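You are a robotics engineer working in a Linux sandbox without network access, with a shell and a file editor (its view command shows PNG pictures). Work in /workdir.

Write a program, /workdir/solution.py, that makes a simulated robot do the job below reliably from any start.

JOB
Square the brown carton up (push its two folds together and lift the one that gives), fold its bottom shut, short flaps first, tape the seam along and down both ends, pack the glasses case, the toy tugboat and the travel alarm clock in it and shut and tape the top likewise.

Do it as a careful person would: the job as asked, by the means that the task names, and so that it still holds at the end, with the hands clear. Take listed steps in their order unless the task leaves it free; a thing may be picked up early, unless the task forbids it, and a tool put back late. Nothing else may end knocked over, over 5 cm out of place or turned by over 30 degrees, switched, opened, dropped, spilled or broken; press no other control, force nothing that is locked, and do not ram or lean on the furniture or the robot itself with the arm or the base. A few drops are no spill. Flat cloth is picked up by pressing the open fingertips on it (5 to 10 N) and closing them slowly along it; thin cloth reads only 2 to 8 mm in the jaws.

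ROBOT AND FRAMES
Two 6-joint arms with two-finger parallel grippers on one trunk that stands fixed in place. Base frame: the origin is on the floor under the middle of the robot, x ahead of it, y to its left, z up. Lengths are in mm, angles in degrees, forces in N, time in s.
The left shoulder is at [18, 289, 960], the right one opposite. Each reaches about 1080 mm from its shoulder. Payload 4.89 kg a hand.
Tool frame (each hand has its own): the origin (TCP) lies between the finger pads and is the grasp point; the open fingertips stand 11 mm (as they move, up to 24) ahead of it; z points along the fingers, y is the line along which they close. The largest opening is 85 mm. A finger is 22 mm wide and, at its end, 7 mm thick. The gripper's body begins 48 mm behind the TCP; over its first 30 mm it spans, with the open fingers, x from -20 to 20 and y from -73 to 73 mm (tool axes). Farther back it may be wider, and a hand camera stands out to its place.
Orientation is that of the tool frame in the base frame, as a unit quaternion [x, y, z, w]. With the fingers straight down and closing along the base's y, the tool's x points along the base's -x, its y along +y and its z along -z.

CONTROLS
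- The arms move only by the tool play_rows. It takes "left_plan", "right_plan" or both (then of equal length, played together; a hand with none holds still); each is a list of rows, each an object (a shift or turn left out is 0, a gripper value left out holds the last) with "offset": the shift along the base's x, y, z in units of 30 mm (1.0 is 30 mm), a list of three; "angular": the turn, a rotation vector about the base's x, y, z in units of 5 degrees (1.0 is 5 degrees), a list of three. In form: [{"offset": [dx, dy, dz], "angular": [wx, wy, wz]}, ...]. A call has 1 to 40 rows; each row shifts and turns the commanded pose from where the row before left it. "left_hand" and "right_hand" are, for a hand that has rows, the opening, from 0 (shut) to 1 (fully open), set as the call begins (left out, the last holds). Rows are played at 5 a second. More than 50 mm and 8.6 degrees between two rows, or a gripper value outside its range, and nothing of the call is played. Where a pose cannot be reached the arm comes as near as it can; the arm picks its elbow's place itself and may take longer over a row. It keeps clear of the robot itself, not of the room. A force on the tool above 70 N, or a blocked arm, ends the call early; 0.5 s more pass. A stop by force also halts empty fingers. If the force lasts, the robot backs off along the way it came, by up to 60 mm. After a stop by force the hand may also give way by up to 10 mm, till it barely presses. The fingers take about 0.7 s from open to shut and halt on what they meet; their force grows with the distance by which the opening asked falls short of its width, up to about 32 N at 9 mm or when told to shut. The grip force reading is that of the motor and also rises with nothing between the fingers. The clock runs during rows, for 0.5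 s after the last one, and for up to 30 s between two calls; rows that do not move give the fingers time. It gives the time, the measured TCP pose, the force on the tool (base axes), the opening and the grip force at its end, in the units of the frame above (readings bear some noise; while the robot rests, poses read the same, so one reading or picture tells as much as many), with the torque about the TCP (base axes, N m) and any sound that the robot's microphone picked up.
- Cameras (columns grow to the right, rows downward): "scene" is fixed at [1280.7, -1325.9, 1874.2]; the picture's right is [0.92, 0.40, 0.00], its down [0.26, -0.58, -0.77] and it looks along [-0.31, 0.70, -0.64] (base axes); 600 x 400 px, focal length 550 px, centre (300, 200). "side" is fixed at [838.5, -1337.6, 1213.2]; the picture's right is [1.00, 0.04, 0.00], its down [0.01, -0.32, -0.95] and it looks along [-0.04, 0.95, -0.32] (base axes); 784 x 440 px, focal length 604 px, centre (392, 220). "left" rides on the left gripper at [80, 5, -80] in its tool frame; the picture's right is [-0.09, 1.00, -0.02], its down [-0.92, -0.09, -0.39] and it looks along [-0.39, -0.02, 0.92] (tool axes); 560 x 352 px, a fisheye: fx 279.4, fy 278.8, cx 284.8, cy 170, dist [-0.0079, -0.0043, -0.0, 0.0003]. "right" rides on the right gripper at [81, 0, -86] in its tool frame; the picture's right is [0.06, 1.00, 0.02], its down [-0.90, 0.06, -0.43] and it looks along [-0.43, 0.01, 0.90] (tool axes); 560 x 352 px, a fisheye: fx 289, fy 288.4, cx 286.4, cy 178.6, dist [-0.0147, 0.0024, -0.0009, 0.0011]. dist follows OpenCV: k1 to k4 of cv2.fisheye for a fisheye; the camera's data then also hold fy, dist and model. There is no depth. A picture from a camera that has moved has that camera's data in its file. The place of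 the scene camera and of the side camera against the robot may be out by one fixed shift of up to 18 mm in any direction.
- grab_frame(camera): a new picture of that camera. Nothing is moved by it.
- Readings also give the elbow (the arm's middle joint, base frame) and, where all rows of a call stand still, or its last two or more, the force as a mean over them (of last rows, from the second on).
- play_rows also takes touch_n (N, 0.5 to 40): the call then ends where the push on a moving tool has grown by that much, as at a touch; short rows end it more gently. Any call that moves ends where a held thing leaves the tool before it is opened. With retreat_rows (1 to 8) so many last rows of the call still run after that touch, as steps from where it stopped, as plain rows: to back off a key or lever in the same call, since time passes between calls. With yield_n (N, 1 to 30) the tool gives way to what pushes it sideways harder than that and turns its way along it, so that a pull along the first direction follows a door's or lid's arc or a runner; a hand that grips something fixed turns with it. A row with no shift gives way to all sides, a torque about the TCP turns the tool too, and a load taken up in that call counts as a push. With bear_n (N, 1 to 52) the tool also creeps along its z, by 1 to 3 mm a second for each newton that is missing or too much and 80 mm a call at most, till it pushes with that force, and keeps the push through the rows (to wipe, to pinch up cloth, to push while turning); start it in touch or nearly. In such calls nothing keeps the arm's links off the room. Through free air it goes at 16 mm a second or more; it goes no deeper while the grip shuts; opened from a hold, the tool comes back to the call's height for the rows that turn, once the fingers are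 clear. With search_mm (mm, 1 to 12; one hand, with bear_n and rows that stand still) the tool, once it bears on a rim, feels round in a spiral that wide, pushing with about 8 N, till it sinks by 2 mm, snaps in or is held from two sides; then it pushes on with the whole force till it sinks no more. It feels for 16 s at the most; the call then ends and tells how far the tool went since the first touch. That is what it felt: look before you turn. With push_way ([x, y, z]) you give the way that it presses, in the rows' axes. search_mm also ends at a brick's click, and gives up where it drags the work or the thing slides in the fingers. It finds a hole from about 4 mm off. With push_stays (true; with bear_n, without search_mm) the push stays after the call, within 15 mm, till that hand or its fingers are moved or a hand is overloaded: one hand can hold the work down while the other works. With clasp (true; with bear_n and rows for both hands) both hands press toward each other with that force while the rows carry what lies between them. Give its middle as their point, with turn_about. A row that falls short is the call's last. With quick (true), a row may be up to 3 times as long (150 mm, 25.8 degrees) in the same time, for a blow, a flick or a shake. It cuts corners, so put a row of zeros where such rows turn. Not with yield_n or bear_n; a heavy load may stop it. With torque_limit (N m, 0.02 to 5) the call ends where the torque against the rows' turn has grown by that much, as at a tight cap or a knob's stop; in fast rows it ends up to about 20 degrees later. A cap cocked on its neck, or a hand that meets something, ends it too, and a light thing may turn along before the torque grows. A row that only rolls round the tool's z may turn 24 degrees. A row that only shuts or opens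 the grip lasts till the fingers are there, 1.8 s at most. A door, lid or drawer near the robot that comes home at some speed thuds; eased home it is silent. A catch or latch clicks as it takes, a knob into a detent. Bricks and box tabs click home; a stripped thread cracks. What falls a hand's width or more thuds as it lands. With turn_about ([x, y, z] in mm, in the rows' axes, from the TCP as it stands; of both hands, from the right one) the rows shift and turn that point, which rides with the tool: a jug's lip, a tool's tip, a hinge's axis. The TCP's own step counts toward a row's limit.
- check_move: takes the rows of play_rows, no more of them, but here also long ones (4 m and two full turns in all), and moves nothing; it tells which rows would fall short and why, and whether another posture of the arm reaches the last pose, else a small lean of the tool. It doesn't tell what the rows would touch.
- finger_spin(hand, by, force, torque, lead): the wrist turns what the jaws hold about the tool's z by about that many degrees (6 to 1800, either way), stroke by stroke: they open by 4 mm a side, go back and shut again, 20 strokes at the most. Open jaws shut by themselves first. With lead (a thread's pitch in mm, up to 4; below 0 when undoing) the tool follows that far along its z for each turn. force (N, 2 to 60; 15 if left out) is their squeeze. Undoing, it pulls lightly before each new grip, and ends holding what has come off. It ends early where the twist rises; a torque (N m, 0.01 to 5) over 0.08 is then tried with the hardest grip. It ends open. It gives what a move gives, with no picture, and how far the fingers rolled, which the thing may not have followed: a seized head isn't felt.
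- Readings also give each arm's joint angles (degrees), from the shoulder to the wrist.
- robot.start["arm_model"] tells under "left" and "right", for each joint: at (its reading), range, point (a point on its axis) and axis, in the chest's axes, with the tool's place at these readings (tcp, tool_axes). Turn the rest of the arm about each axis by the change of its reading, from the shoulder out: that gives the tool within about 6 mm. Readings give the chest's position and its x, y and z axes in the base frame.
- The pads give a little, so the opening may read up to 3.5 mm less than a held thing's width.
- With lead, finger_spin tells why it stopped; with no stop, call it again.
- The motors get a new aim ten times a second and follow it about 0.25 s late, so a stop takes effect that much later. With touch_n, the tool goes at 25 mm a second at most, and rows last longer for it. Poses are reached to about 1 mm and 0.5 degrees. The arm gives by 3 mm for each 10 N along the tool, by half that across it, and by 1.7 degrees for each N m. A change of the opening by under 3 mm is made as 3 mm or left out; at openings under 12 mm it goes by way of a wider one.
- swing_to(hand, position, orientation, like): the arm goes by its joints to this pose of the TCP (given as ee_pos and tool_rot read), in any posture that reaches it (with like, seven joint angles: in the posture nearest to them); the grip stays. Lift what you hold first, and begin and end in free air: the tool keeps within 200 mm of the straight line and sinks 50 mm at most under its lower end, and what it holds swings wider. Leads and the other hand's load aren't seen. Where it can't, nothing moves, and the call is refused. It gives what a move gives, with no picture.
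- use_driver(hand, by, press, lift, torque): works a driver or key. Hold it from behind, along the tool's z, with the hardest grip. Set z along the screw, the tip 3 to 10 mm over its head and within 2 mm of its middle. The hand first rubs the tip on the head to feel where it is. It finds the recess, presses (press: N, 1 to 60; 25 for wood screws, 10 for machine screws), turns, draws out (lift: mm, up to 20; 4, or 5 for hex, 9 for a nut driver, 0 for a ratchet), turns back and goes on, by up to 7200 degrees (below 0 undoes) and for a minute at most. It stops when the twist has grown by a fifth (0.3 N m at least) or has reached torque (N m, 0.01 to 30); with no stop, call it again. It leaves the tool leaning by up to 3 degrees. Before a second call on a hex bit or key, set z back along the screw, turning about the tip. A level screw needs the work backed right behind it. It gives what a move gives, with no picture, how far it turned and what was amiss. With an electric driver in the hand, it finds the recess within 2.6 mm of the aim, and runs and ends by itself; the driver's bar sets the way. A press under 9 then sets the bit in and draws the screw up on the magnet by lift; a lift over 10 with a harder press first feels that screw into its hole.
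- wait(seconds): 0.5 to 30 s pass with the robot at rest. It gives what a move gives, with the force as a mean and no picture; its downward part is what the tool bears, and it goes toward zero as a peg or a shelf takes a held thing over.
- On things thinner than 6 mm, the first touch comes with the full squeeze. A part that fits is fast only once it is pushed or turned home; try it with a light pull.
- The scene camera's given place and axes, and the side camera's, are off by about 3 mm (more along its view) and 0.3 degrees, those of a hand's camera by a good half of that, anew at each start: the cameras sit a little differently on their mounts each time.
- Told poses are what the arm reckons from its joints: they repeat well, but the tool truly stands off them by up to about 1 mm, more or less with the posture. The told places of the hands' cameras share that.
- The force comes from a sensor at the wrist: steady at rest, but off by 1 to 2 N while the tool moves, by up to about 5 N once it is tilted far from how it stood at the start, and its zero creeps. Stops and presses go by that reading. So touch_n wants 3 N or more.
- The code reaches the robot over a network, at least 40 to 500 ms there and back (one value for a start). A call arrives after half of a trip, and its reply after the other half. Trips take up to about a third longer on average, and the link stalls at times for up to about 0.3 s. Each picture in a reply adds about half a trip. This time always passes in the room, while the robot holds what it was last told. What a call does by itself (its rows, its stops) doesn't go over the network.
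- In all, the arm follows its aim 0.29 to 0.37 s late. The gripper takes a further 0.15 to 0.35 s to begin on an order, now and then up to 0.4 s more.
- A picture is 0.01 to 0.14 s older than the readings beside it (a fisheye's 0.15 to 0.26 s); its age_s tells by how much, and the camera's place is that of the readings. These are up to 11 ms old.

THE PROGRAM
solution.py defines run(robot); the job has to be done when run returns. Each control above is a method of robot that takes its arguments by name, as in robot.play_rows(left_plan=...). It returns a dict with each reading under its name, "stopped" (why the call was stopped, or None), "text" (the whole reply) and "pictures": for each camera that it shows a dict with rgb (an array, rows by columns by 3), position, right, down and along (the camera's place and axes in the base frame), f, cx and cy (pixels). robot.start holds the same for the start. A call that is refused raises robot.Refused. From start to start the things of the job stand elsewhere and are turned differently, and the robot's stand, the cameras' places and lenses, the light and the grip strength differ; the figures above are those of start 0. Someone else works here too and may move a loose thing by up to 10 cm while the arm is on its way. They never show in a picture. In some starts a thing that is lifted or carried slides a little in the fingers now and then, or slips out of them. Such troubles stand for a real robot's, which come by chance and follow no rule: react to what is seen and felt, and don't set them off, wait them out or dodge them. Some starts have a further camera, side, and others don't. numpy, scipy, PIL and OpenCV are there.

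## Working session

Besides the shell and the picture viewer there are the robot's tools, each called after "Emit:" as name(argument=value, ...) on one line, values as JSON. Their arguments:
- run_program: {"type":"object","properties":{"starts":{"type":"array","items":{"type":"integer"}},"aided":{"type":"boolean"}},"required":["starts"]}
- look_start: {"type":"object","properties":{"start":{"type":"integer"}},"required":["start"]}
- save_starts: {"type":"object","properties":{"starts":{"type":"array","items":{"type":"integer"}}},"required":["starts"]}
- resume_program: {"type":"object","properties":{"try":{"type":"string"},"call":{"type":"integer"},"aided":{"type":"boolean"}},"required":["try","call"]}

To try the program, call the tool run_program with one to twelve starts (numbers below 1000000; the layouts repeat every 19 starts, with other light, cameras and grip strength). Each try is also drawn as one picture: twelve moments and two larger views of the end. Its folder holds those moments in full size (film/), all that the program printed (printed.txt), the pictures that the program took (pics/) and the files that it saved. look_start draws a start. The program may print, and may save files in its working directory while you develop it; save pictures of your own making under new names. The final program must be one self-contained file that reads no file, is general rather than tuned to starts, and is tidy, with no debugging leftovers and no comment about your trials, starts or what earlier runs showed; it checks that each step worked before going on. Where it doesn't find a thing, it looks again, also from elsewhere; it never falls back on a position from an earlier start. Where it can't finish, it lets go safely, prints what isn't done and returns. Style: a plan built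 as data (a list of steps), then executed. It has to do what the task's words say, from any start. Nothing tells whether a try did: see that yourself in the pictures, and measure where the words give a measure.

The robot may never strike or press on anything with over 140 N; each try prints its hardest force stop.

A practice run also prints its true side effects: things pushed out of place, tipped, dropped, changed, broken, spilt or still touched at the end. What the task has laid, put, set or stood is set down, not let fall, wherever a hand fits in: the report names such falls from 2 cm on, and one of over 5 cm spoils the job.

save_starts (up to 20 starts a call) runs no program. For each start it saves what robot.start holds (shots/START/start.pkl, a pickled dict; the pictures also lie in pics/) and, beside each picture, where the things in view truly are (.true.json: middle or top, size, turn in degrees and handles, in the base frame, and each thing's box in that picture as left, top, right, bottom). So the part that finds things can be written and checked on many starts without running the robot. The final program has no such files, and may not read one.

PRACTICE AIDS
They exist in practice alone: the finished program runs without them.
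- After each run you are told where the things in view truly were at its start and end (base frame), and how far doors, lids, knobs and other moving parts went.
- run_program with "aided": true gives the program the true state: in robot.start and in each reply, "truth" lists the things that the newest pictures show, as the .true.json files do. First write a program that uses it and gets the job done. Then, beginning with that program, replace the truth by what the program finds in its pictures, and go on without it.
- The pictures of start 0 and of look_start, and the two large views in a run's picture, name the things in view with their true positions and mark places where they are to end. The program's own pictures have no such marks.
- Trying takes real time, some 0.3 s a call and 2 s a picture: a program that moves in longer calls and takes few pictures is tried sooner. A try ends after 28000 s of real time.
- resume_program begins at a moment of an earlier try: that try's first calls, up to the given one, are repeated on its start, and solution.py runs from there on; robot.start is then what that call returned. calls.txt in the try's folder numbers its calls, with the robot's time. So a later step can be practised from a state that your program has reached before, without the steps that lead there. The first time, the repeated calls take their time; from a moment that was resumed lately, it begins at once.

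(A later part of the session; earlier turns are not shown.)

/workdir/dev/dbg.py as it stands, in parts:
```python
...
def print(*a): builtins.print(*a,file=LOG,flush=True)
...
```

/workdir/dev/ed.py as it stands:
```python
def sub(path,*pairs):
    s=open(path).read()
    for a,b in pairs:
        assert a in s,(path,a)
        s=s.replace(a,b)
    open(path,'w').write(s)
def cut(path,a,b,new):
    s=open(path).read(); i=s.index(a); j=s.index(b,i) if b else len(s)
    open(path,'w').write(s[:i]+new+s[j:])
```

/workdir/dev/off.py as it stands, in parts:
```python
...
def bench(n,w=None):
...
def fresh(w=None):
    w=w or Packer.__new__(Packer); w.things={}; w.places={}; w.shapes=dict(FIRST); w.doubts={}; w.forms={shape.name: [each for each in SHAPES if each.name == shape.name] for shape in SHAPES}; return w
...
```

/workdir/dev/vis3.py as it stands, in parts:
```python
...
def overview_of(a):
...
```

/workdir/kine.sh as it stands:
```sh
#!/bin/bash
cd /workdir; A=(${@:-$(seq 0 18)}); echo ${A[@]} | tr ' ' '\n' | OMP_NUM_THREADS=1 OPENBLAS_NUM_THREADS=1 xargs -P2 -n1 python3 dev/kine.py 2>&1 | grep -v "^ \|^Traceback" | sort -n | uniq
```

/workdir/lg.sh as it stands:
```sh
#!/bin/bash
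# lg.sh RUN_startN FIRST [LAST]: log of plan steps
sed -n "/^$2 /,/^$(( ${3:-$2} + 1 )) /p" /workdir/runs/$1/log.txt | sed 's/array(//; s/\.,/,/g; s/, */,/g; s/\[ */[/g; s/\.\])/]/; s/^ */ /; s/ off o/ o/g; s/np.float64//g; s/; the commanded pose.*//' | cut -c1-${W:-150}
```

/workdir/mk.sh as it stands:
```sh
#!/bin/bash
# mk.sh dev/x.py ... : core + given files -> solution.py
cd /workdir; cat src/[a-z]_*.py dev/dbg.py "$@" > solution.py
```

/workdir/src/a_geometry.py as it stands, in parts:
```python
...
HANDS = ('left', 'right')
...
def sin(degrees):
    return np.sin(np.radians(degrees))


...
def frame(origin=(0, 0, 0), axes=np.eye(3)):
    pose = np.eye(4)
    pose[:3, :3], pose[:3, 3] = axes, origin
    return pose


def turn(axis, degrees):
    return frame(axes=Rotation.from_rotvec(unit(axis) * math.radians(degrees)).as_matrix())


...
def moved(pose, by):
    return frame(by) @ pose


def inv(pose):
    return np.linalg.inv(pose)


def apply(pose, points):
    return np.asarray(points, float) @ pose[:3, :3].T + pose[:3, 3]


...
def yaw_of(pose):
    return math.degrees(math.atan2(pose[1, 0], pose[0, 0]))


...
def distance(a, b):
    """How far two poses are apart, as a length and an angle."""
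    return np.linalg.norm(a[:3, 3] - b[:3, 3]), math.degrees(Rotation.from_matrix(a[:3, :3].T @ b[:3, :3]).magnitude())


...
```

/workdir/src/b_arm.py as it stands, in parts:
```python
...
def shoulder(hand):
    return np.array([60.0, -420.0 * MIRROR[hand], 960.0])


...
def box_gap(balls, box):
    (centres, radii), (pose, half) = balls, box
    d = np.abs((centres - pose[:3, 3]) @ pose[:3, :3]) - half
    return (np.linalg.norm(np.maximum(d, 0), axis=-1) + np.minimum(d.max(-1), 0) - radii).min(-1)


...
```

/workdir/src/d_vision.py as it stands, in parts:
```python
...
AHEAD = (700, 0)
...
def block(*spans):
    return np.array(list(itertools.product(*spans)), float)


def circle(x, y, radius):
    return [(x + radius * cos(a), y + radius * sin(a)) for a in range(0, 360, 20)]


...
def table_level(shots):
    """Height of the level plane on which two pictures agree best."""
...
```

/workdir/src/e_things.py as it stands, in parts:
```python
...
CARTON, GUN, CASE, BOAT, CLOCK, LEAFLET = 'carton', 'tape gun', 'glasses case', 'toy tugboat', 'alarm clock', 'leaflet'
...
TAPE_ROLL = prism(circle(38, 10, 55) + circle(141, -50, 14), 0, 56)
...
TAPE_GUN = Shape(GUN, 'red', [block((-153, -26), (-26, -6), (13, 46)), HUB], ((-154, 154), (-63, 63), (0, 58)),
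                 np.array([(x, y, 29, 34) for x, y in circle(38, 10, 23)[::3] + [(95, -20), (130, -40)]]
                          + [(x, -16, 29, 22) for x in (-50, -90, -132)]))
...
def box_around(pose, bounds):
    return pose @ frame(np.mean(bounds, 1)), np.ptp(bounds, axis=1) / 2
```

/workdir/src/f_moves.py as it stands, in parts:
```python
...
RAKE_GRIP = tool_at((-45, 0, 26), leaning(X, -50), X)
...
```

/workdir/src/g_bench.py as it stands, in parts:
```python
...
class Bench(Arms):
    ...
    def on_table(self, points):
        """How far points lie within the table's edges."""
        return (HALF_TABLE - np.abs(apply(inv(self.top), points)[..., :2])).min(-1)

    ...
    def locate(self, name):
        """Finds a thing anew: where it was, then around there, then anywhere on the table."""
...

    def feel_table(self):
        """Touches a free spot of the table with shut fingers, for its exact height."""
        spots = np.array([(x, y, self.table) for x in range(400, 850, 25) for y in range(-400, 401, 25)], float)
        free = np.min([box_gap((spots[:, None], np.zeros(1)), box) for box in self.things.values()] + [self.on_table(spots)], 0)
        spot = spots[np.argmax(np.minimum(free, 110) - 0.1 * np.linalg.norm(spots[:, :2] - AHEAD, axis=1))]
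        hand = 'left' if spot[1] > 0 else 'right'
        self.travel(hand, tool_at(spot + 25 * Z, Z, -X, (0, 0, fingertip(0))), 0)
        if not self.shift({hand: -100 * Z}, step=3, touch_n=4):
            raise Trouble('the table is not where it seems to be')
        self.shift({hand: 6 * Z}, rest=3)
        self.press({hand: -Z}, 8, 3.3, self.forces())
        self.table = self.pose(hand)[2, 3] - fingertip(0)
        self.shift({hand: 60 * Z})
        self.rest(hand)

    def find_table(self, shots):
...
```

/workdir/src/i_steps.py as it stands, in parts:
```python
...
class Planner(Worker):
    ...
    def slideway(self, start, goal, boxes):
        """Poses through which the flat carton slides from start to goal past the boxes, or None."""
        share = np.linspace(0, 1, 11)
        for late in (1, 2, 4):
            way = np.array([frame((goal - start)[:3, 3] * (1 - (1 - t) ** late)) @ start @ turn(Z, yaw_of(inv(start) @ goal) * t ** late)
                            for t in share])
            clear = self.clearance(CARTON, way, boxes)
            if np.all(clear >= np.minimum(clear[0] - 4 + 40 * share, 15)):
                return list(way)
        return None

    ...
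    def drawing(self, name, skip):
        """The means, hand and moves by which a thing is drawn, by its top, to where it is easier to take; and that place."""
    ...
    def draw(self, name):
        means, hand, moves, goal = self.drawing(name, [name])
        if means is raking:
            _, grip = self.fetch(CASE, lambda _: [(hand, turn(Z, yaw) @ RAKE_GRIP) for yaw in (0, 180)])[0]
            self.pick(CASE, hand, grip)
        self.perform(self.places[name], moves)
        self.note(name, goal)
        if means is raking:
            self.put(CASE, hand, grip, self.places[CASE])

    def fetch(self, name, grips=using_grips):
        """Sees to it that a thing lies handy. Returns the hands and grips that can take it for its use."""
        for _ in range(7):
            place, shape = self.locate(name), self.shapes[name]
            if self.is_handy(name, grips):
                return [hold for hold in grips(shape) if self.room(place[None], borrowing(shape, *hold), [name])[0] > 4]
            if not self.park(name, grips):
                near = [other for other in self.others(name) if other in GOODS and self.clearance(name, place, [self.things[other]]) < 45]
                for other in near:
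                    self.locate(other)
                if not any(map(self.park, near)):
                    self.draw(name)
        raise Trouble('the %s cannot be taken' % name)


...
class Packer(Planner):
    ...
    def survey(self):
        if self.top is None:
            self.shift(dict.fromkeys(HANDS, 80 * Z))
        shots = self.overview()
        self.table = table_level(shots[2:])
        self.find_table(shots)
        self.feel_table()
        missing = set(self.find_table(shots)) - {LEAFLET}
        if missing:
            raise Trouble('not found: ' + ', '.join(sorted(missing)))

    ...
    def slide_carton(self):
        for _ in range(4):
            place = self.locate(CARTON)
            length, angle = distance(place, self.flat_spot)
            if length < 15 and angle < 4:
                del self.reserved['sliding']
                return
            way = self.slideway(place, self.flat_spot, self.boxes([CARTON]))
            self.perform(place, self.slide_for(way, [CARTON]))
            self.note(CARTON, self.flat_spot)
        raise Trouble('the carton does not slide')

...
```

View /tmp/a.png

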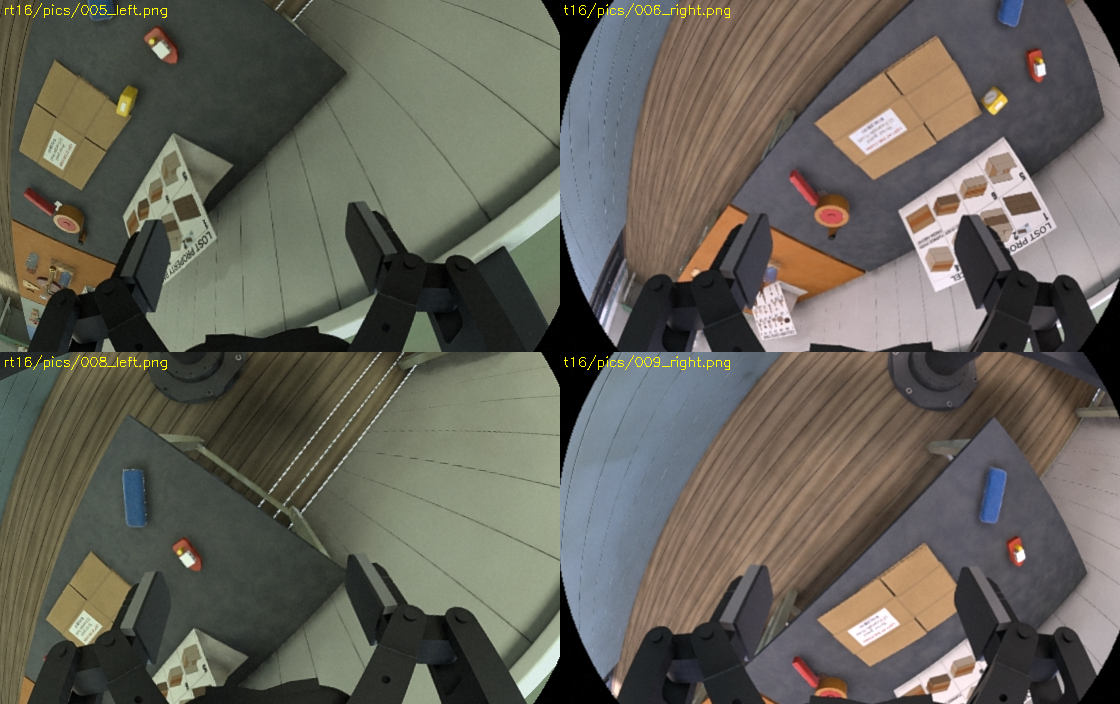

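```bash
cd /workdir && cat dev/off.py dev/vis3.py; cat tmp/sets.txt
```

```text
"""offline helpers: load core, make a Bench without robot"""
import sys,glob,json,pickle,time
from PIL import Image
for f in sorted(glob.glob('/workdir/src/*.py')): exec(compile(open(f).read(),f,'exec'))
np.set_printoptions(suppress=True,precision=1,linewidth=160)
LAY=pickle.load(open('/workdir/data/layouts.pkl','rb'))
TN={LEAFLET:'leaflet',GUN:'red tape gun',CARTON:'brown carton',CASE:'glasses case',BOAT:'toy tugboat',CLOCK:'travel alarm clock'}
def pic(path):
    d=json.load(open(path[:-4]+'.json')); d={k:(np.array(v) if isinstance(v,list) else v) for k,v in d.items()}; d['rgb']=np.array(Image.open(path).convert('RGB')); return d
def noballs(): return (np.array([[0,0,-5000.]]),np.array([1.]))
def show(P): return '(%.0f,%.0f,%.0f) %.1f'%(*P[:3,3],yaw_of(P))
def bench(n,w=None):
    w=fresh(w); L=LAY[n]; w.top,w.half=L['table']; w.table=w.top[2,3]
    if w.half[0]<w.half[1]: w.top,w.half=w.top@turn(Z,90),w.half[::-1]
    for k,t in TN.items():
        P=L[t]
        if k==CARTON: P=P@frame(75*X)
        if k==CLOCK: P=P@turn(Z,90)
        w.note(k,P)
    side=np.sign(apply(inv(w.top),w.places[LEAFLET][:3,3])[1])
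    w.things['wall']=(w.top@frame((0,side*(w.half[1]+200),0)),np.array([2500,200,2000]))
    return w
def explain(w,place,moves,skip,body=None,lim=15):
    balls={}
    for i,(fl,moment) in enumerate(postures(place[None],moves)):
        balls.update({h:arm_balls(h,*p) for h,p in moment.items()}); g={}
        if len(balls)==2:
            (a,ra),(b,rb)=balls['left'],balls['right']; d=np.linalg.norm(a[0][:,None]-b[0][None],axis=-1)-ra[:,None]-rb; d[:35]-=15; d[:,:35]-=15; d[35:,35:]=99
            g['apart%s'%(tuple(int(x) for x in np.unravel_index(np.nan_to_num(d).argmin(),d.shape)),)]=d.min()
        for h in moment:
            q=moment[h][0][0]; jr=np.nan_to_num(np.minimum(q-LIMITS[:,0],LIMITS[:,1]-q),nan=-99); g[h[0]+'.q%d'%(jr.argmin()+1)]=jr.min()
            c,r=part(balls[h],LINKS); g[h[0]+'.own']=own_gap(balls[h])[0]; g[h[0]+'.table']=(c[0,:,2]-r).min()-w.table
            for n,b in w.things.items():
                if n not in skip: g[h[0]+'.'+n]=box_gap(part(balls[h],MOVING),b)[0]
            if body: g[h[0]+'.body']=box_gap((c,r),box_around(place,body.bounds))[0]
        s=' '.join('%s=%.0f'%kv for kv in g.items() if kv[1]<lim)
        if s: print('  ',i,'F' if fl else '',s)
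KNOWN=SHAPES+[a for p in PLAN for a in p if isinstance(a,Shape)]
def dec(s): return KNOWN[s] if isinstance(s,int) else Shape(*s)
FIRST={s.name:s for s in SHAPES[::-1]}
def seen(*a): pass
def fresh(w=None):
    w=w or Packer.__new__(Packer); w.things={}; w.places={}; w.shapes=dict(FIRST); w.doubts={}; w.forms={shape.name: [each for each in SHAPES if each.name == shape.name] for shape in SHAPES}; return w
def load(run,step):
    w=fresh(); d=pickle.load(open('/workdir/runs/%s/state%02d.pkl'%(run,step),'rb'))
    if 'forms' in d: d['shapes']={k:dec(v) for k,v in d['shapes'].items()}; d['forms']={k:[dec(s) for s in v] for k,v in d['forms'].items()}
    else: del d['shapes']
    w.__dict__.update(d); return w
def shot_of(run,num,opening=85):
    p=glob.glob('/workdir/runs/%s/pics/%03d_*.png'%(run,num))[0]; P=pic(p); hand='left' if 'left' in p else 'right'
    def cam(P): return frame(P['position'],Rotation.from_matrix(np.column_stack([P[a] for a in('right','down','along')])).as_matrix())
    sts=sorted(glob.glob('/workdir/runs/%s/state*.pkl'%run))
    m=pickle.load(open(sts[-1],'rb'))['mounts'].get(hand)
    if m is None: m=frame((80,2,-83),np.array([[0,1,0],[-.91,0,-.41],[-.41,0,.91]]).T)
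    T=cam(P)@inv(m); hb=hand_balls(opening); return P,(apply(T,hb[:,:3]),hb[:,3])
def paint(s,tint,bodies=()):
    v=s.shows(tint); im=np.uint8(np.clip(np.exp(s.colour)*70,0,255))*s.seen[...,None]; m=np.uint8(127+127*v)[...,None].repeat(3,-1)
    for b in bodies:
        for a in (im,m): cv2.polylines(a,[np.int32(s.cast(b).round())],True,(0,255,0))
    return im,m
"""survey test on all overview sets: level, outline, things. args: data numbers or run names; I=1 draws"""
exec(open('/workdir/dev/off.py').read())
import os
def seen(w,name,fits,sights):
    f,shape=max(fits,key=lambda p:(p[0].quality>0.35,p[0].cover)); T=TRUE.places[name]; k=[p[1] is shape for p in fits].index(True); SI[name]=sights
    e=(999,0) if f.pose is None else (np.linalg.norm((f.pose-T)[:2,3]),wrap(yaw_of(f.pose)-yaw_of(T),180))
    OUT[name]='%s%s %.2f %.0f/%.0f'%(name.split()[-1][:4],'*'*k,f.quality,*e) if f.quality<0.62 or e[0]>10 or abs(e[1])>8 else '.'
def overview_of(a):
    if a.isdigit():
        D=pickle.load(open('/workdir/data/%s.pkl'%a,'rb')); n=int(a)%19; shots=[]
        for tag,cam,p,t,aim,op in D:
            if tag in('down','ahead') and cam in HANDS:
                B=[arm_balls(d[1],joints_for(d[1],d[4]),hand_balls(85)) for d in D if d[0]==tag and d[1] in HANDS]; shots.append((tag,(p,tuple(map(np.concatenate,zip(*B))))))
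        z=[x for d in D for x in (d[3].get('things',d[3]) if isinstance(d[3],dict) else d[3]) if x['name']=='glasses case'][0]['centre'][2]-16
        return n,[s for t,s in sorted(shots,key=lambda s:s[0])],z
    n=int(a.split('start')[1])%19; files=[p for p in sorted(glob.glob('/workdir/runs/%s/pics/*t.png'%a)) if '000_' not in p][:4]; shots=[]
    for k,p in enumerate(files):
        B=[arm_balls(h,joints_for(h,lookout(h,*[(150,15),(0,-10)][k//2])),hand_balls(85)) for h in HANDS]; shots.append((pic(p),tuple(map(np.concatenate,zip(*B)))))
    try: z=pickle.load(open('/workdir/runs/%s/state01.pkl'%a,'rb'))['table']
    except Exception: z=718
    return n,shots,z
for a in sys.argv[1:]:
    n,shots,z=overview_of(a); TRUE=bench(n); lv=table_level(shots[2:]); line='%s dz%+.0f'%(a,lv-z)
    for level in ([lv] if os.environ.get('L') else [z]):
        w=fresh(); w.table=level; OUT={}; SI={}; w.find_table(shots)
        d=apply(inv(TRUE.top),w.top[:3,3]); line+=' | T %.0f,%.0f %.0f '%(d[0],d[1],wrap(yaw_of(w.top)-yaw_of(TRUE.top),180))+' '.join(OUT.values())
    print(line,flush=True)
    if os.environ.get('I'):
        name={'l':LEAFLET,'c':CARTON}[os.environ['I']]; sh=w.shapes[name]
        im=np.hstack([np.vstack(paint(s,sh.tint,[apply(w.places[name],b) for b in sh.bodies] if name in w.places else [])) for s in SI[name]]); Image.fromarray(cv2.resize(im,None,fx=.42,fy=.42,interpolation=cv2.INTER_AREA)).save('/tmp/a.png')
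050_start12 050_start18 050_start3 050_start4 050_start5 050_start13 050_start10 050_start14 049_start1 049_start6 049_start8 046_start2 046_start9 040_start0 7 95 96 97 98 99 100 101 103 104 105 106 107 108 109 110 111 112 113
```

```bash
cd /workdir && echo "$(cat tmp/sets.txt) 051_start3 051_start11 051_start12 051_start14 051_start16 051_start18" > tmp/sets.txt; python3 dev/vis3.py 051_start16; L=1 python3 dev/vis3.py 051_start16;  cat > /tmp/t.py <<'E'
exec(open('/workdir/dev/vis3.py').read().split('for a in sys.argv')[0])
out=[]
for a in open('/workdir/tmp/sets.txt').read().split():
    n,shots,z=overview_of(a); out.append('%s %+.0f'%(a.replace('_start','/'),table_level(shots[2:])-z))
print(', '.join(out))
E
python3 /tmp/t.py
```

```text
051_start16 dz+22 | T 1,-1 -0 . . . . . .
051_start16 dz+22 | T -39,-5 -0 leaf 0.54 12/-2 gun 0.53 27/3 cart 0.56 13/-0 case 0.53 5/-1 tugb* 0.56 731/-2 cloc 0.55 8/-11
050/12 +9, 050/18 +11, 050/3 +7, 050/4 +16, 050/5 +10, 050/13 +13, 050/10 +4, 050/14 +3, 049/1 +1, 049/6 +11, 049/8 +24, 046/2 +5, 046/9 +23, 040/0 +7, 7 +19, 95 +8, 96 +10, 97 +5, 98 -1, 99 +15, 100 +7, 101 +4, 103 -9, 104 +3, 105 +5, 106 +17, 107 +5, 108 +11, 109 +3, 110 +22, 111 +7, 112 +7, 113 +25, 051/3 +7, 051/11 +12, 051/12 +9, 051/14 +3, 051/16 +22, 051/18 +11
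```

```bash
cd /workdir && cat > /tmp/e.py <<'E'
exec(open('/workdir/dev/ed.py').read())
sub('src/g_bench.py',
('''    def feel_table(self):
        """Touches a free spot of the table with shut fingers, for its exact height."""
        spots = np.array([(x, y, self.table) for x in range(400, 850, 25) for y in range(-400, 401, 25)], float)
        free = np.min([box_gap((spots[:, None], np.zeros(1)), box) for box in self.things.values()] + [self.on_table(spots)], 0)
        spot = spots[np.argmax(np.minimum(free, 110) - 0.1 * np.linalg.norm(spots[:, :2] - AHEAD, axis=1))]
        hand''','''    def bare_spot(self, shots):
        """A spot of the table within easy reach, far from the things and from all that shows a colour."""
        spots = block(range(400, 850, 25), range(-400, 401, 25), [self.table])
        free = [box_gap((spots[:, None], np.zeros(1)), box) for box in self.things.values()] + [self.on_table(spots)]
        for sight in (self.sight(shot, []) for shot in shots):
            coloured = sight.points[cv2.blur(np.ptp(sight.colour, axis=-1) * sight.seen, (7, 7)) > 0.45][::20]
            free.append(np.linalg.norm(spots[:, None] - coloured, axis=-1).min(-1, initial=110))
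        return spots[np.argmax(np.min(free, 0) - 0.1 * np.linalg.norm(spots[:, :2] - AHEAD, axis=1))]

    def feel_table(self, spot):
        """Touches the table with shut fingers, for its exact height."""
        hand'''))
sub('src/i_steps.py',
("self.feel_table()","self.feel_table(self.bare_spot(shots))"),
('''past the boxes, or None."""
        share = np.linspace(0, 1, 11)
        for late in (1, 2, 4):
            way = np.array([frame((goal - start)[:3, 3] * (1 - (1 - t) ** late)) @ start @ turn(Z, yaw_of(inv(start) @ goal) * t ** late)
                            for t in share])
''','''past the boxes, or None.

        A short way is bowed, because the carton turns with the fingers only while it slides.
        """
        share, bow = np.linspace(0, 1, 11), max(0, 50 - distance(start, goal)[0] / 2)
        for late, aside in itertools.product((1, 2, 4), (X, -X, Y, -Y) if bow else [X]):
            way = np.array([moved(start, (goal - start)[:3, 3] * (1 - (1 - t) ** late) + bow * sin(180 * t) * aside)
                            @ turn(Z, yaw_of(inv(start) @ goal) * t ** late) for t in share])
'''),
('''        for _ in range(4):
            place = self.locate(CARTON)
            length, angle = distance(place, self.flat_spot)
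            if length < 15 and angle < 4:
''','''        for slack in (1, 1, 1, 1.5, 2):
            place = self.locate(CARTON)
            length, angle = distance(place, self.flat_spot)
            if length < 15 * slack and angle < 4 * slack:
'''))
E
python3 /tmp/e.py; cat > /tmp/t.py <<'E'
exec(open('/workdir/dev/vis3.py').read().split('for a in sys.argv')[0])
for a in sys.argv[1:]:
    n,shots,z=overview_of(a); TRUE=bench(n); w=fresh(); w.table=table_level(shots[2:]); OUT={}; SI={}; w.find_table(shots); s=w.bare_spot(shots)
    g=min(box_gap((s[None]*(1,1,0)+(TRUE.table+5)*Z,np.zeros(1)),b) for b in TRUE.things.values())
    print(a,s[:2],'gap %.0f edge %.0f;'%(g,TRUE.on_table(s)),end=' ',flush=True)
E
cat tmp/sets.txt | OMP_NUM_THREADS=1 xargs -n20 -P2 timeout 550 python3 /tmp/t.py
```

```text
050_start12 [625. -25.] gap 114 edge 166; 100 [775. 175.] gap 127 edge 166; 050_start18 [550. 175.] gap 124 edge 98; 101 [825. 150.] gap 121 edge 226; 050_start3 [700.  25.] gap 132 edge 146; 103 [775. 100.] gap 125 edge 127; 050_start4 [700. 200.] gap 104 edge 89; 104 [600. 200.] gap 116 edge 159; 050_start5 [750. 175.] gap 117 edge 184; 105 [550. 125.] gap 116 edge 130; 050_start13 [675. 150.] gap 89 edge 114; 106 [475. 300.] gap 102 edge 230; 050_start10 [550. 150.] gap 123 edge 113; 107 [625. -25.] gap 114 edge 166; 050_start14 [700.  50.] gap 119 edge 121; 108 [675. 175.] gap 110 edge 96; 049_start1 [600. 100.] gap 125 edge 114; 109 [700.  50.] gap 119 edge 121; 049_start6 [825. 150.] gap 121 edge 226; 110 [500.   0.] gap 99 edge 104; 049_start8 [775.  75.] gap 105 edge 147; 111 [800. 200.] gap 116 edge 167; 046_start2 [750. 125.] gap 134 edge 232; 112 [500.  75.] gap 105 edge 99; 046_start9 [600. 200.] gap 116 edge 159; 113 [725. 225.] gap 120 edge 203; 040_start0 [625.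 -25.] gap 111 edge 194; 051_start3 [700.  25.] gap 132 edge 146; 7 [750. 125.] gap 109 edge 218; 051_start11 [475. 325.] gap 121 edge 231; 95 [625. -25.] gap 111 edge 194; 051_start12 [625. -25.] gap 114 edge 166; 96 [600. 100.] gap 125 edge 114; 051_start14 [700.  50.] gap 119 edge 121; 97 [750. 125.] gap 134 edge 232; 051_start16 [650. 175.] gap 114 edge 72; 98 [725.   0.] gap 129 edge 181; 051_start18 [725. 225.] gap 120 edge 203; 99 [700. 200.] gap 104 edge 89; 
```

View /workdir/runs/051_start12/film.png

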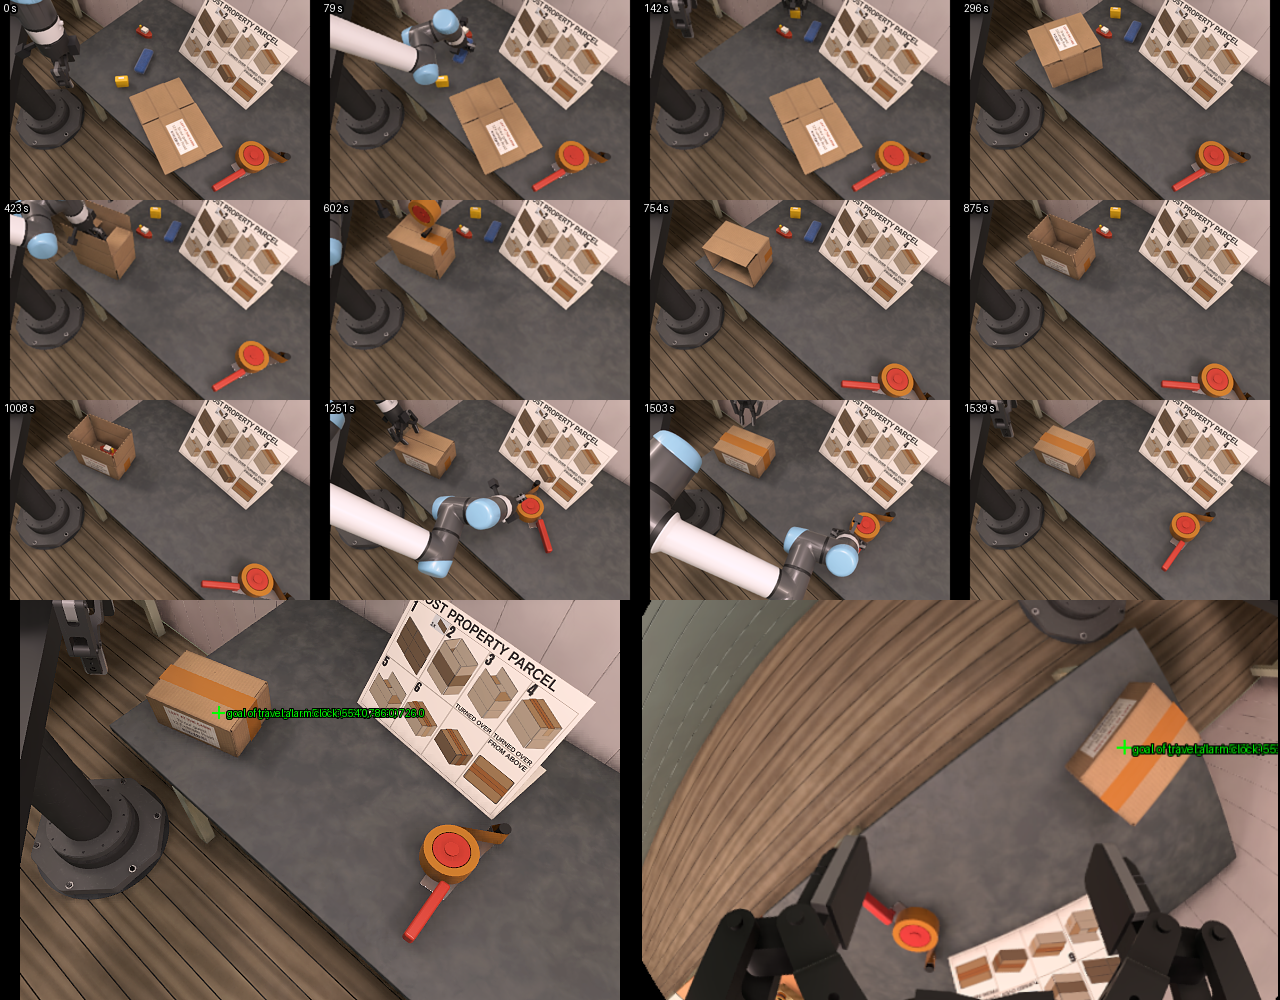

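```bash
cd /workdir && W=110 ./lg.sh 051_start12 10 | grep -v "^ roll\|^ feel" | head -24;  W=110 ./lg.sh 051_start12 19 | grep -v "^ roll\|^ feel" | head -50
```

```text
 10 tape the bottom t486.3
 locate gun (1043,-670) 21 err 1 -1 -1 1.00/3535
 verify tape gun -0.64
 verify tape gun -0.65
 take l F[0.4,0.7,0.0] o85 g0 | r F[-0.5,-0.3,0.6] o22 g44  t517
 glide r F[-0.2,-0.3,-4.3] o22  t520
 verify carton -0.26
 gauge -2.3 -2.3 q0.74
 glide r F[-0.9,-0.4,-0.5] o22 ['rip'] t578
 glide l F[0.0,0.2,-0.2] o85 ['rip'] t592
 glide r F[-1.8,-1.0,-1.4] o22 ['rip'] t630
 glide r F[-7.6,-0.8,-1.0] o22 ['snap'] t644
 glide r F[-1.5,-0.7,-1.3] o22 ['snap'] t646
 glide l F[-0.6,-0.3,-0.3] o40 ['snap'] t648
 TROUBLE stopped in row 28 (right hand): the held thing left the tool t664
 TRUTH bbf=90.3 bw=90.1 lbf=89.9 rbf=90.0 fbf=90.2 lw=89.9 rw=89.9 btf=0.8 ltf=-0.0 rtf=-0.0 box [553.0,-94.0,
 locate carton (552,-92) 145 err -2 2 1 0.98/29468 0.87/29082
 [15 14 13 15 18 29 39 52 65 80]
 [49 80 83 85 89 85 85 83 80 79 78 80]
 [44 45 44 45 46 44 45 43 44 43]
 [77 80 82 80 79 78 77 77 79 81 81 80]
 TRUTH lbf=89.9 lw=89.9 bbf=90.3 fbf=90.2 bw=90.1 ltf=-0.0 rbf=90.0 btf=0.8 ftf=1.0 rw=89.9 rtf=-0.0 box [553.
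 11 lay the carton on its side t697.1
 19 tape the top t1141.3
 locate gun (1021,-733) -12 err 1 1 -0 1.00/3694
 locate gun (1021,-733) -12 err 1 1 0 1.00/3139
 park tape gun right [962. -616.  718.] 15 0.4
 verify tape gun -0.22
 verify tape gun -0.07
 take l F[0.6,0.3,0.3] o85 g0 | r F[-0.0,-0.7,-0.0] o22 g44  t1167
 glide r F[0.1,-0.0,-5.0] o22  t1169
 land r F[0.3,0.2,2.4] o22  t1181
 glide r F[-0.1,0.6,4.0] o44  t1186
 locate gun (962,-612) 15 err 2 1 -0 1.00/3328
 verify tape gun -0.59
 verify tape gun -0.63
 take l F[0.8,0.1,0.1] o85 g0 | r F[-0.3,-0.6,1.0] o22 g44  t1217
 glide r F[-0.4,-0.1,-4.3] o22  t1219
 verify carton -0.20
 TROUBLE stopped in row 21 (right hand): the held thing left the tool t1251
 TRUTH ltf=89.5 ftf=86.1 btf=86.2 lw=89.9 lbf=89.7 bw=90.1 fbf=90.0 bbf=90.0 rtf=89.4 rbf=89.7 box [556.0,-88.
 locate carton (552,-84) 145 err -2 1 -0 0.88/23546 0.92/23634
 [473 500 513 515  40  37  31  68 227 243]
 [49 27  1  3  4  6  5  4  4  3  4  3]
 [356 343 338 189  80  60  35 139 189  89]
 [16 16 16 14 12 14 14 14 11  9 14 38]
 locate gun (977,-464) 92 err -2 -1 -1 1.00/3636
 locate gun (977,-468) 92 err 2 -1 -1 1.00/3083
 verify tape gun -0.79
 glide r F[1.1,-5.5,18.2] o0  t1337
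 glide r F[-0.4,0.2,-0.5] o0  t1339
 locate gun (943,-511) 54 err 2 3 -0 1.00/3451
 locate gun (942,-511) 54 err 3 2 -0 1.00/2971
 verify tape gun -0.84
 verify tape gun -0.88
 take l F[-0.2,-0.6,-0.2] o85 g0 | r F[0.1,0.1,0.7] o22 g44  t1358
 glide r F[0.1,0.0,-4.0] o22  t1360
 verify carton 0.12
 gauge -0.3 -1.9 q0.74
 glide r F[-0.9,-0.5,-0.7] o22 ['rip'] t1409
 glide l F[0.2,-0.2,-0.5] o85 ['rip'] t1426
 glide r F[-1.7,-1.0,-1.8] o22 ['rip'] t1465
 glide r F[-7.3,-1.4,-0.9] o22 ['snap,rip,snap'] t1479
 glide r F[-1.5,-0.7,-1.6] o22 ['snap,rip,snap'] t1481
 glide l F[-0.2,-0.3,-0.1] o40 ['snap,rip,snap'] t1483
 TROUBLE stopped in row 12 (right hand): the held thing left the tool t1502
 TRUTH ftf=90.3 ltf=89.9 rtf=89.9 btf=90.2 fbf=90.0 lw=89.9 rw=89.9 bw=90.1 lbf=89.7 rbf=89.7 box [554.0,-86.0
 locate carton (553,-84) 145 err -2 1 -0 1.00/22995 0.87/22646
 [21 19 15 13 12 17 27 40 53 69]
 [57 89 91 92 93 89 86 84 84 86 85 85]
 [46 47 49 48 48 47 45 45 43 45]
 [82 86 88 89 88 89 89 88 85 82 82 83]
 TRUTH ltf=89.9 lw=89.9 ftf=90.3 btf=90.2 lbf=89.7 bw=90.1 fbf=90.0 bbf=90.0 rtf=89.9 rbf=89.7 rw=89.9 box [55
```

```bash
cd /workdir && cat > dev/topv.py <<'E'
exec(open('/workdir/dev/off.py').read())
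S=0.42
def px(p): return np.int32(np.stack([(750-p[...,1])*S,(1600-p[...,0])*S],-1))
def topview(w):
    im=np.full((int(1650*S),int(1750*S),3),255,'u1')
    def hull(pts): return cv2.convexHull(px(pts))
    cv2.fillConvexPoly(im,hull(apply(w.top,block((-600,600),(-350,350),[0]))),(215,215,215))
    C={LEAFLET:(100,100,100),CARTON:(60,120,180),CASE:(200,60,0),BOAT:(0,0,200),CLOCK:(0,190,190),GUN:(0,100,255)}
    for n,c in C.items():
        for B in w.shapes[n].bodies+[TAPE_ROLL]*(n==GUN): cv2.polylines(im,[hull(apply(w.places[n],B))],True,c,2)
    for h in HANDS: cv2.circle(im,tuple(px(shoulder(h)).tolist()),int(1080*S),(0,160,0))
    return im,hull
if __name__=='__main__':
    cv2.imwrite('/tmp/a.png',np.hstack([topview(bench(int(n)))[0] for n in sys.argv[1:]]))
E
python3 dev/topv.py 7 15
```

```text
(no output)
```

View /tmp/a.png

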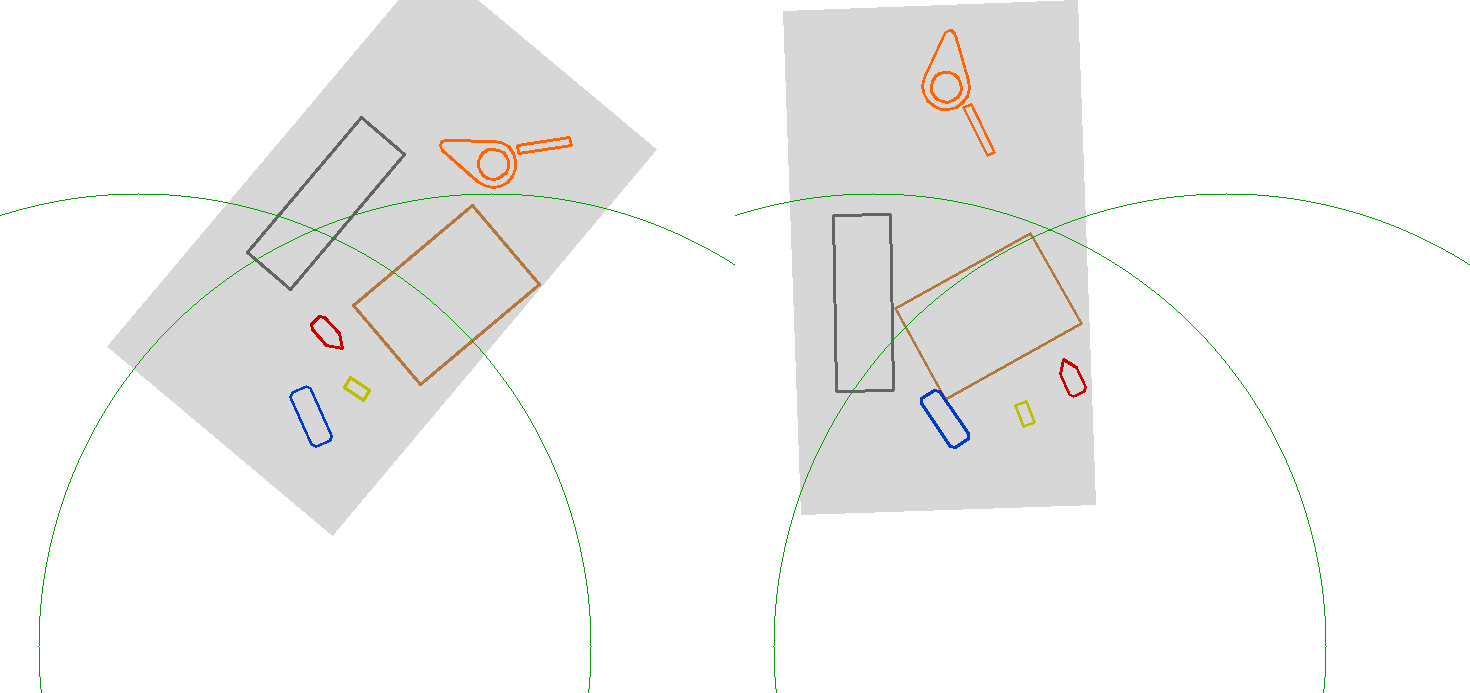

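```bash
cd /workdir && cat > /tmp/e.py <<'E'
exec(open('/workdir/dev/ed.py').read())
sub('src/i_steps.py',
('''        means, hand, moves, goal = self.drawing(name, [name])
''','''        means, hand, moves, goal = self.drawing(name, [name])
        print('  draw', name, means.__name__, hand, 'by (%.0f,%.0f) to %.0f' % (*(goal - self.places[name])[:2, 3], np.linalg.norm((goal[:3, 3] - shoulder(hand))[:2])))  # DEBUG
'''))
E
python3 /tmp/e.py; V=1 ./kine.sh 7 11; sed -n 1,60p src/b_arm.py
```

```text
7 FAIL bring the tape gun within reach: the tape gun cannot be taken sim 430 cpu 22 work [579 -19 717.] -45 1.46; flat [625 -58 717.] -50 0.08; park glasses case left [818 172 717.] -165 0.5; park toy tugboat left [829 45 717.] 135 0.6; park alarm clock left [765 295 717.] 135 0.78; draw tape gun raking right by (-130,3) to 1035; park glasses case right [1005 -259 717.] -135 0.99; draw tape gun fingering right by (-66,-22) to 970; park glasses case right [ 982 -240 717.] -135 2.4; draw tape gun fingering right by (14,69) to 982; draw tape gun fingering right by (-36,-60) to 947; park glasses case right [948 -94 717.] 165 1.28; draw tape gun fingering right by (-98,86) to 849
11 ok sim 1145 cpu 27 work [508 92 719.] -30 2.23; flat [578 123 719.] 50 0.31; park glasses case left [423 390 719.] -30 0.73; park toy tugboat right [302 478 719.] 105 1.32; park alarm clock left [451 511 719.] -60 1.09; draw tape gun fingering left by (-130,-5) to 1006; draw tape gun fingering left by (-61,-115) to 973; draw tape gun fingering left by (-121,-49) to 875; park tape gun right [908 99 719.] 75 0.85; x171; x170; x66; x41; x38; x8; x147; x168; x158; x58; x36; x35; x7
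# ---------------------------------------------------------------- arm model

MIRROR = {'left': -1, 'right': 1}
LIMITS = np.array([[-120, 120], [-80, 108], [5, 161], [-62, 269], [12, 166], [-171, 171]], float)
UPPER_ARM, FOREARM, OFFSET, LINK, HAND = 425.0, 392.2, 134.0, 100.0, 242.0
STROKE = 85.0
BODY = [(frame((30, 0, 772)), np.array([140, 550, 25])), (frame((-80, 0, 1300)), np.array([30, 30, 600]))]
ROOT, MIDDLE, FAR_END, RIDING = slice(0, 11), slice(11, 24), slice(25, None), slice(35, None)
ARM, MOVING, LINKS = slice(0, 35), slice(8, None), slice(8, 35)
OWN_MARGIN = 22.0
NOTHING = np.zeros((0, 4))


def shoulder(hand):
    return np.array([60.0, -420.0 * MIRROR[hand], 960.0])


def skeleton(hand, q):
    """Lateral axis, elbow, two wrist centres and tool pose for joint angles q (..., 6)."""
    m = MIRROR[hand]
    q1, q2, q3, q4, q5, q6 = np.moveaxis(np.asarray(q, float)[..., None], -2, 0)
    ahead = cos(q1) * X + sin(m * q1) * Y
    lateral = m * np.cross(Z, ahead)
    elbow = shoulder(hand) + UPPER_ARM * (sin(q2) * ahead + cos(q2) * Z)
    wrist = elbow + FOREARM * (sin(q2 + q3) * ahead + cos(q2 + q3) * Z)
    pitch = q2 + q3 - q4
    link = cos(pitch) * ahead - sin(pitch) * Z
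    z = lateral * cos(q5) - (sin(pitch) * ahead + cos(pitch) * Z) * sin(q5)
    x = -link * cos(q6) - np.cross(z, link) * sin(m * q6)
    hub = wrist + OFFSET * lateral + LINK * link
    pose = np.zeros(z.shape[:-1] + (4, 4))
    pose[..., :3, :], pose[..., 3, 3] = np.stack([x, np.cross(z, x), z, hub + HAND * z], -1), 1
    return lateral, elbow, wrist, hub, pose


def joints_for(hand, poses):
    """Joint angles (elbow up) for tool poses; NaN where a pose is too far."""
    poses, m = np.asarray(poses), MIRROR[hand]
    x, z = poses[..., :3, 0], poses[..., :3, 2]
    d = poses[..., :3, 3] - HAND * z - shoulder(hand)
    with np.errstate(invalid='ignore'):
        r = np.sqrt(d[..., 0] ** 2 + d[..., 1] ** 2 - OFFSET ** 2)
        heading = np.arctan2(d[..., 1], d[..., 0]) - np.arctan2(m * OFFSET, r)
        ahead = np.stack([np.cos(heading), np.sin(heading), 0 * heading], -1)
        q5 = np.arccos(np.clip(m * (np.cross(Z, ahead) * z).sum(-1), -1, 1))
        pitch = np.arctan2(-(z * ahead).sum(-1), -z[..., 2])
        link = np.cos(pitch)[..., None] * ahead - np.sin(pitch)[..., None] * Z
        r, h = r - LINK * np.cos(pitch), d[..., 2] + LINK * np.sin(pitch)
        q3 = np.arccos((r ** 2 + h ** 2 - UPPER_ARM ** 2 - FOREARM ** 2) / (2 * UPPER_ARM * FOREARM))
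        q2 = np.arctan2(r, h) - np.arctan2(FOREARM * np.sin(q3), UPPER_ARM + FOREARM * np.cos(q3))
        q6 = m * np.arctan2((np.cross(x, link) * z).sum(-1), -(link * x).sum(-1))
        q = np.degrees(np.stack([m * heading, q2, q3, q2 + q3 - pitch, q5, q6], -1))
        q[..., 3] = (q[..., 3] + 76) % 360 - 76
    return q


def joint_room(q):
    """Degrees left to the nearest joint limit; negative where a pose can't be reached."""
    return np.nan_to_num(np.minimum(q - LIMITS[:, 0], LIMITS[:, 1] - q), nan=-99).min(-1)
```

```bash
cd /workdir && cat > /tmp/e.py <<'E'
exec(open('/workdir/dev/ed.py').read())
sub('src/i_steps.py',
('''            _, grip = self.fetch(CASE, lambda _: [(hand, turn(Z, yaw) @ RAKE_GRIP) for yaw in (0, 180)])[0]
''','''            self.reserved['raking'] = [box_around(goal, np.add(TAPE_GUN.bounds, (-80, 80)))]
            _, grip = self.fetch(CASE, lambda _: [(hand, turn(Z, yaw) @ RAKE_GRIP) for yaw in (0, 180)])[0]
            del self.reserved['raking']
'''),
("        for _ in range(7):\n            place, shape = self.locate","        for _ in range(10):\n            place, shape = self.locate"))
E
python3 /tmp/e.py; V=1 ./kine.sh 7; echo "def run(robot): dev_run(robot,0,4)" > dev/r4.py; ./mk.sh dev/r4.py
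```

```text
7 ok sim 1155 cpu 30 work [579 -19 717.] -45 1.46; flat [625 -58 717.] -50 0.08; park glasses case left [818 172 717.] -165 0.5; park toy tugboat left [829 45 717.] 135 0.6; park alarm clock left [765 295 717.] 135 0.78; draw tape gun raking right by (-130,3) to 1035; park glasses case right [925 -74 717.] -90 1.21; draw tape gun fingering right by (-121,47) to 913; draw tape gun fingering right by (-65,25) to 849; park tape gun right [ 974 -390 717.] 45 0.38; x178; x165; x53; x41; x40; x7; x159; x180; x170; x59; x35; x35; x7
```

Emit:
run_program(starts=[7,11], aided=true)

```text
start 7: the program ran to its end; ended at 247 s after 86 calls; force stops 0; side effects: none; picture: runs/052_start7/film.png
truly, at the start (base frame, mm): brown carton middle [849.0, -256.0, 719.0], turned -50.0 degrees; glasses case middle [608.0, 9.0, 733.0], turned -156.0 degrees; brown carton inside top [817.0, -283.0, 795.0], turned -50.0 degrees; toy tugboat middle [803.0, -33.0, 739.0], turned -137.0 degrees; travel alarm clock middle [674.0, -100.0, 744.0], turned 56.0 degrees; brown carton left bottom flap middle [763.0, -282.0, 725.0], turned to 0.0 degrees (shut 90.0, open 0.0); brown carton front bottom flap middle [783.0, -311.0, 719.0], turned to 0.0 degrees (shut 90.0, open 0.0); brown carton back bottom flap middle [878.0, -426.0, 728.0], turned to 0.0 degrees (shut 90.0, open 0.0); brown carton left wall middle [826.0, -229.0, 725.0], turned to 2.0 degrees (shut 90.0, open 0.0); brown carton right bottom flap middle [904.0, -451.0, 721.0], turned to -0.0 degrees (shut 90.0, open 0.0); brown carton back wall middle [945.0, -371.0, 728.0], turned to 178.0 degrees (shut 90.0, open 0.0); brown carton right wall middle [967.0, -398.0, 721.0], turned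 to 2.0 degrees (shut 90.0, open 0.0); brown carton left top flap middle [890.0, -176.0, 725.0], turned to 0.0 degrees (shut 90.0, open 0.0); brown carton front top flap middle [915.0, -201.0, 719.0], turned to 0.0 degrees (shut 90.0, open 0.0); brown carton back top flap middle [1011.0, -316.0, 728.0], turned to 0.0 degrees (shut 90.0, open 0.0); brown carton right top flap middle [1031.0, -345.0, 721.0], turned to -0.0 degrees (shut 90.0, open 0.0)
truly, at the end (base frame, mm): brown carton middle [849.0, -256.0, 719.0], turned -50.0 degrees; glasses case middle [809.0, 159.0, 733.0], turned -165.0 degrees; brown carton inside top [817.0, -283.0, 795.0], turned -50.0 degrees; toy tugboat middle [902.0, 40.0, 739.0], turned -150.0 degrees; travel alarm clock middle [999.0, -79.0, 744.0], turned 105.0 degrees
truly, parts that move: brown carton left bottom flap turns from 90 (shut) to 0 (open) degrees: 0 at the start, 0 to 0 on the way, 0 at the end; brown carton front bottom flap turns from 90 (shut) to 0 (open) degrees: 0 at the start, 0 to 0 on the way, 0 at the end; brown carton back bottom flap turns from 90 (shut) to 0 (open) degrees: 0 at the start, 0 to 0 on the way, 0 at the end; brown carton left wall turns from 90 (shut) to 0 (open) degrees: 2 at the start, 2 to 2 on the way, 2 at the end; brown carton right bottom flap turns from 90 (shut) to 0 (open) degrees: -0 at the start, -0 to -0 on the way, -0 at the end; brown carton back wall turns from 90 (shut) to 0 (open) degrees: 178 at the start, 178 to 178 on the way, 178 at the end; brown carton right wall turns from 90 (shut) to 0 (open) degrees: 2 at the start, 2 to 2 on the way, 2 at the end; brown carton left top flap turns from 90 (shut) to 0 (open) degrees: 0 at the start, 0 to 0 on the way, 0 at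 the end
T 2 no camera gets the view that is needed
T 2 no camera gets the view that is needed
T 2 no camera gets the view that is needed
GAVE UP

start 11: the program ran to its end; ended at 1205 s after 432 calls; force stops 0; side effects: none; picture: runs/052_start11/film.png
truly, at the start (base frame, mm): brown carton middle [698.0, 188.0, 721.0], turned -12.0 degrees; glasses case middle [437.0, -26.0, 735.0], turned -9.0 degrees; brown carton inside top [689.0, 147.0, 798.0], turned -12.0 degrees; toy tugboat middle [475.0, 148.0, 741.0], turned 106.0 degrees; travel alarm clock middle [593.0, -22.0, 746.0], turned 133.0 degrees; brown carton left top flap middle [681.0, 276.0, 728.0], turned to 0.0 degrees (shut 90.0, open 0.0); brown carton left wall middle [664.0, 195.0, 728.0], turned to 2.0 degrees (shut 90.0, open 0.0); brown carton front top flap middle [716.0, 272.0, 721.0], turned to 0.0 degrees (shut 90.0, open 0.0); brown carton left bottom flap middle [647.0, 114.0, 728.0], turned to 0.0 degrees (shut 90.0, open 0.0); brown carton front bottom flap middle [680.0, 103.0, 721.0], turned to 0.0 degrees (shut 90.0, open 0.0); leaflet middle [785.0, 484.0, 852.0], turned -3.0 degrees; brown carton back top flap middle [863.0, 241.0, 730.0], turned to 0.0 degrees (shut 90.0, open 0.0); brown carton back wall middle [845.0, 157.0, 730.0], turned to 178.0 degrees (shut 90.0, open 0.0); brown carton back bottom flap middle [827.0, 72.0, 730.0], turned to 0.0 degrees (shut 90.0, open 0.0); brown carton right top flap middle [896.0, 230.0, 724.0], turned to -0.0 degrees (shut 90.0, open 0.0)
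truly, at the end (base frame, mm): brown carton middle [532.0, 62.0, 721.0], turned 48.0 degrees; glasses case middle [411.0, 404.0, 735.0], turned -30.0 degrees; brown carton inside top [564.0, 34.0, 798.0], turned 48.0 degrees; toy tugboat middle [302.0, 477.0, 741.0], turned 106.0 degrees; travel alarm clock middle [450.0, 511.0, 746.0], turned -150.0 degrees; brown carton back bottom flap middle [696.0, 116.0, 730.0], turned to 0.0 degrees (shut 90.0, open 0.0); brown carton back wall middle [632.0, 174.0, 730.0], turned to 178.0 degrees (shut 90.0, open 0.0); red tape gun middle [1246.0, 246.0, 748.0], turned 78.0 degrees; brown carton right bottom flap middle [717.0, 145.0, 724.0], turned to -0.0 degrees (shut 90.0, open 0.0); brown carton front bottom flap middle [597.0, 4.0, 721.0], turned to 0.0 degrees (shut 90.0, open 0.0); brown carton right wall middle [655.0, 200.0, 724.0], turned to 2.0 degrees (shut 90.0, open 0.0); brown carton left bottom flap middle [571.0, -20.0, 728.0], turned to 0.0 degrees (shut 90.0, open 0.0); brown carton left wall middle [509.0, 35.0, 728.0], turned to 2.0 degrees (shut 90.0, open 0.0); brown carton back top flap middle [567.0, 231.0, 730.0], turned to 0.0 degrees (shut 90.0, open 0.0); brown carton right top flap middle [594.0, 255.0, 724.0], turned to -0.0 degrees (shut 90.0, open 0.0); brown carton front top flap middle [468.0, 119.0, 721.0], turned to 0.0 degrees (shut 90.0, open 0.0)
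truly, parts that move: brown carton left top flap turns from 90 (shut) to 0 (open) degrees: 0 at the start, 0 to 0 on the way, 0 at the end; brown carton left wall turns from 90 (shut) to 0 (open) degrees: 2 at the start, 2 to 2 on the way, 2 at the end; brown carton front top flap turns from 90 (shut) to 0 (open) degrees: 0 at the start, 0 to 0 on the way, 0 at the end; brown carton left bottom flap turns from 90 (shut) to 0 (open) degrees: 0 at the start, 0 to 0 on the way, 0 at the end; brown carton front bottom flap turns from 90 (shut) to 0 (open) degrees: 0 at the start, 0 to 0 on the way, 0 at the end; brown carton back top flap turns from 90 (shut) to 0 (open) degrees: 0 at the start, 0 to 0 on the way, 0 at the end; brown carton back wall turns from 90 (shut) to 0 (open) degrees: 178 at the start, 178 to 178 on the way, 178 at the end; brown carton back bottom flap turns from 90 (shut) to 0 (open) degrees: 0 at the start, 0 to 0 on the way, 0 at the end
T 4 the tape gun cannot be taken
```

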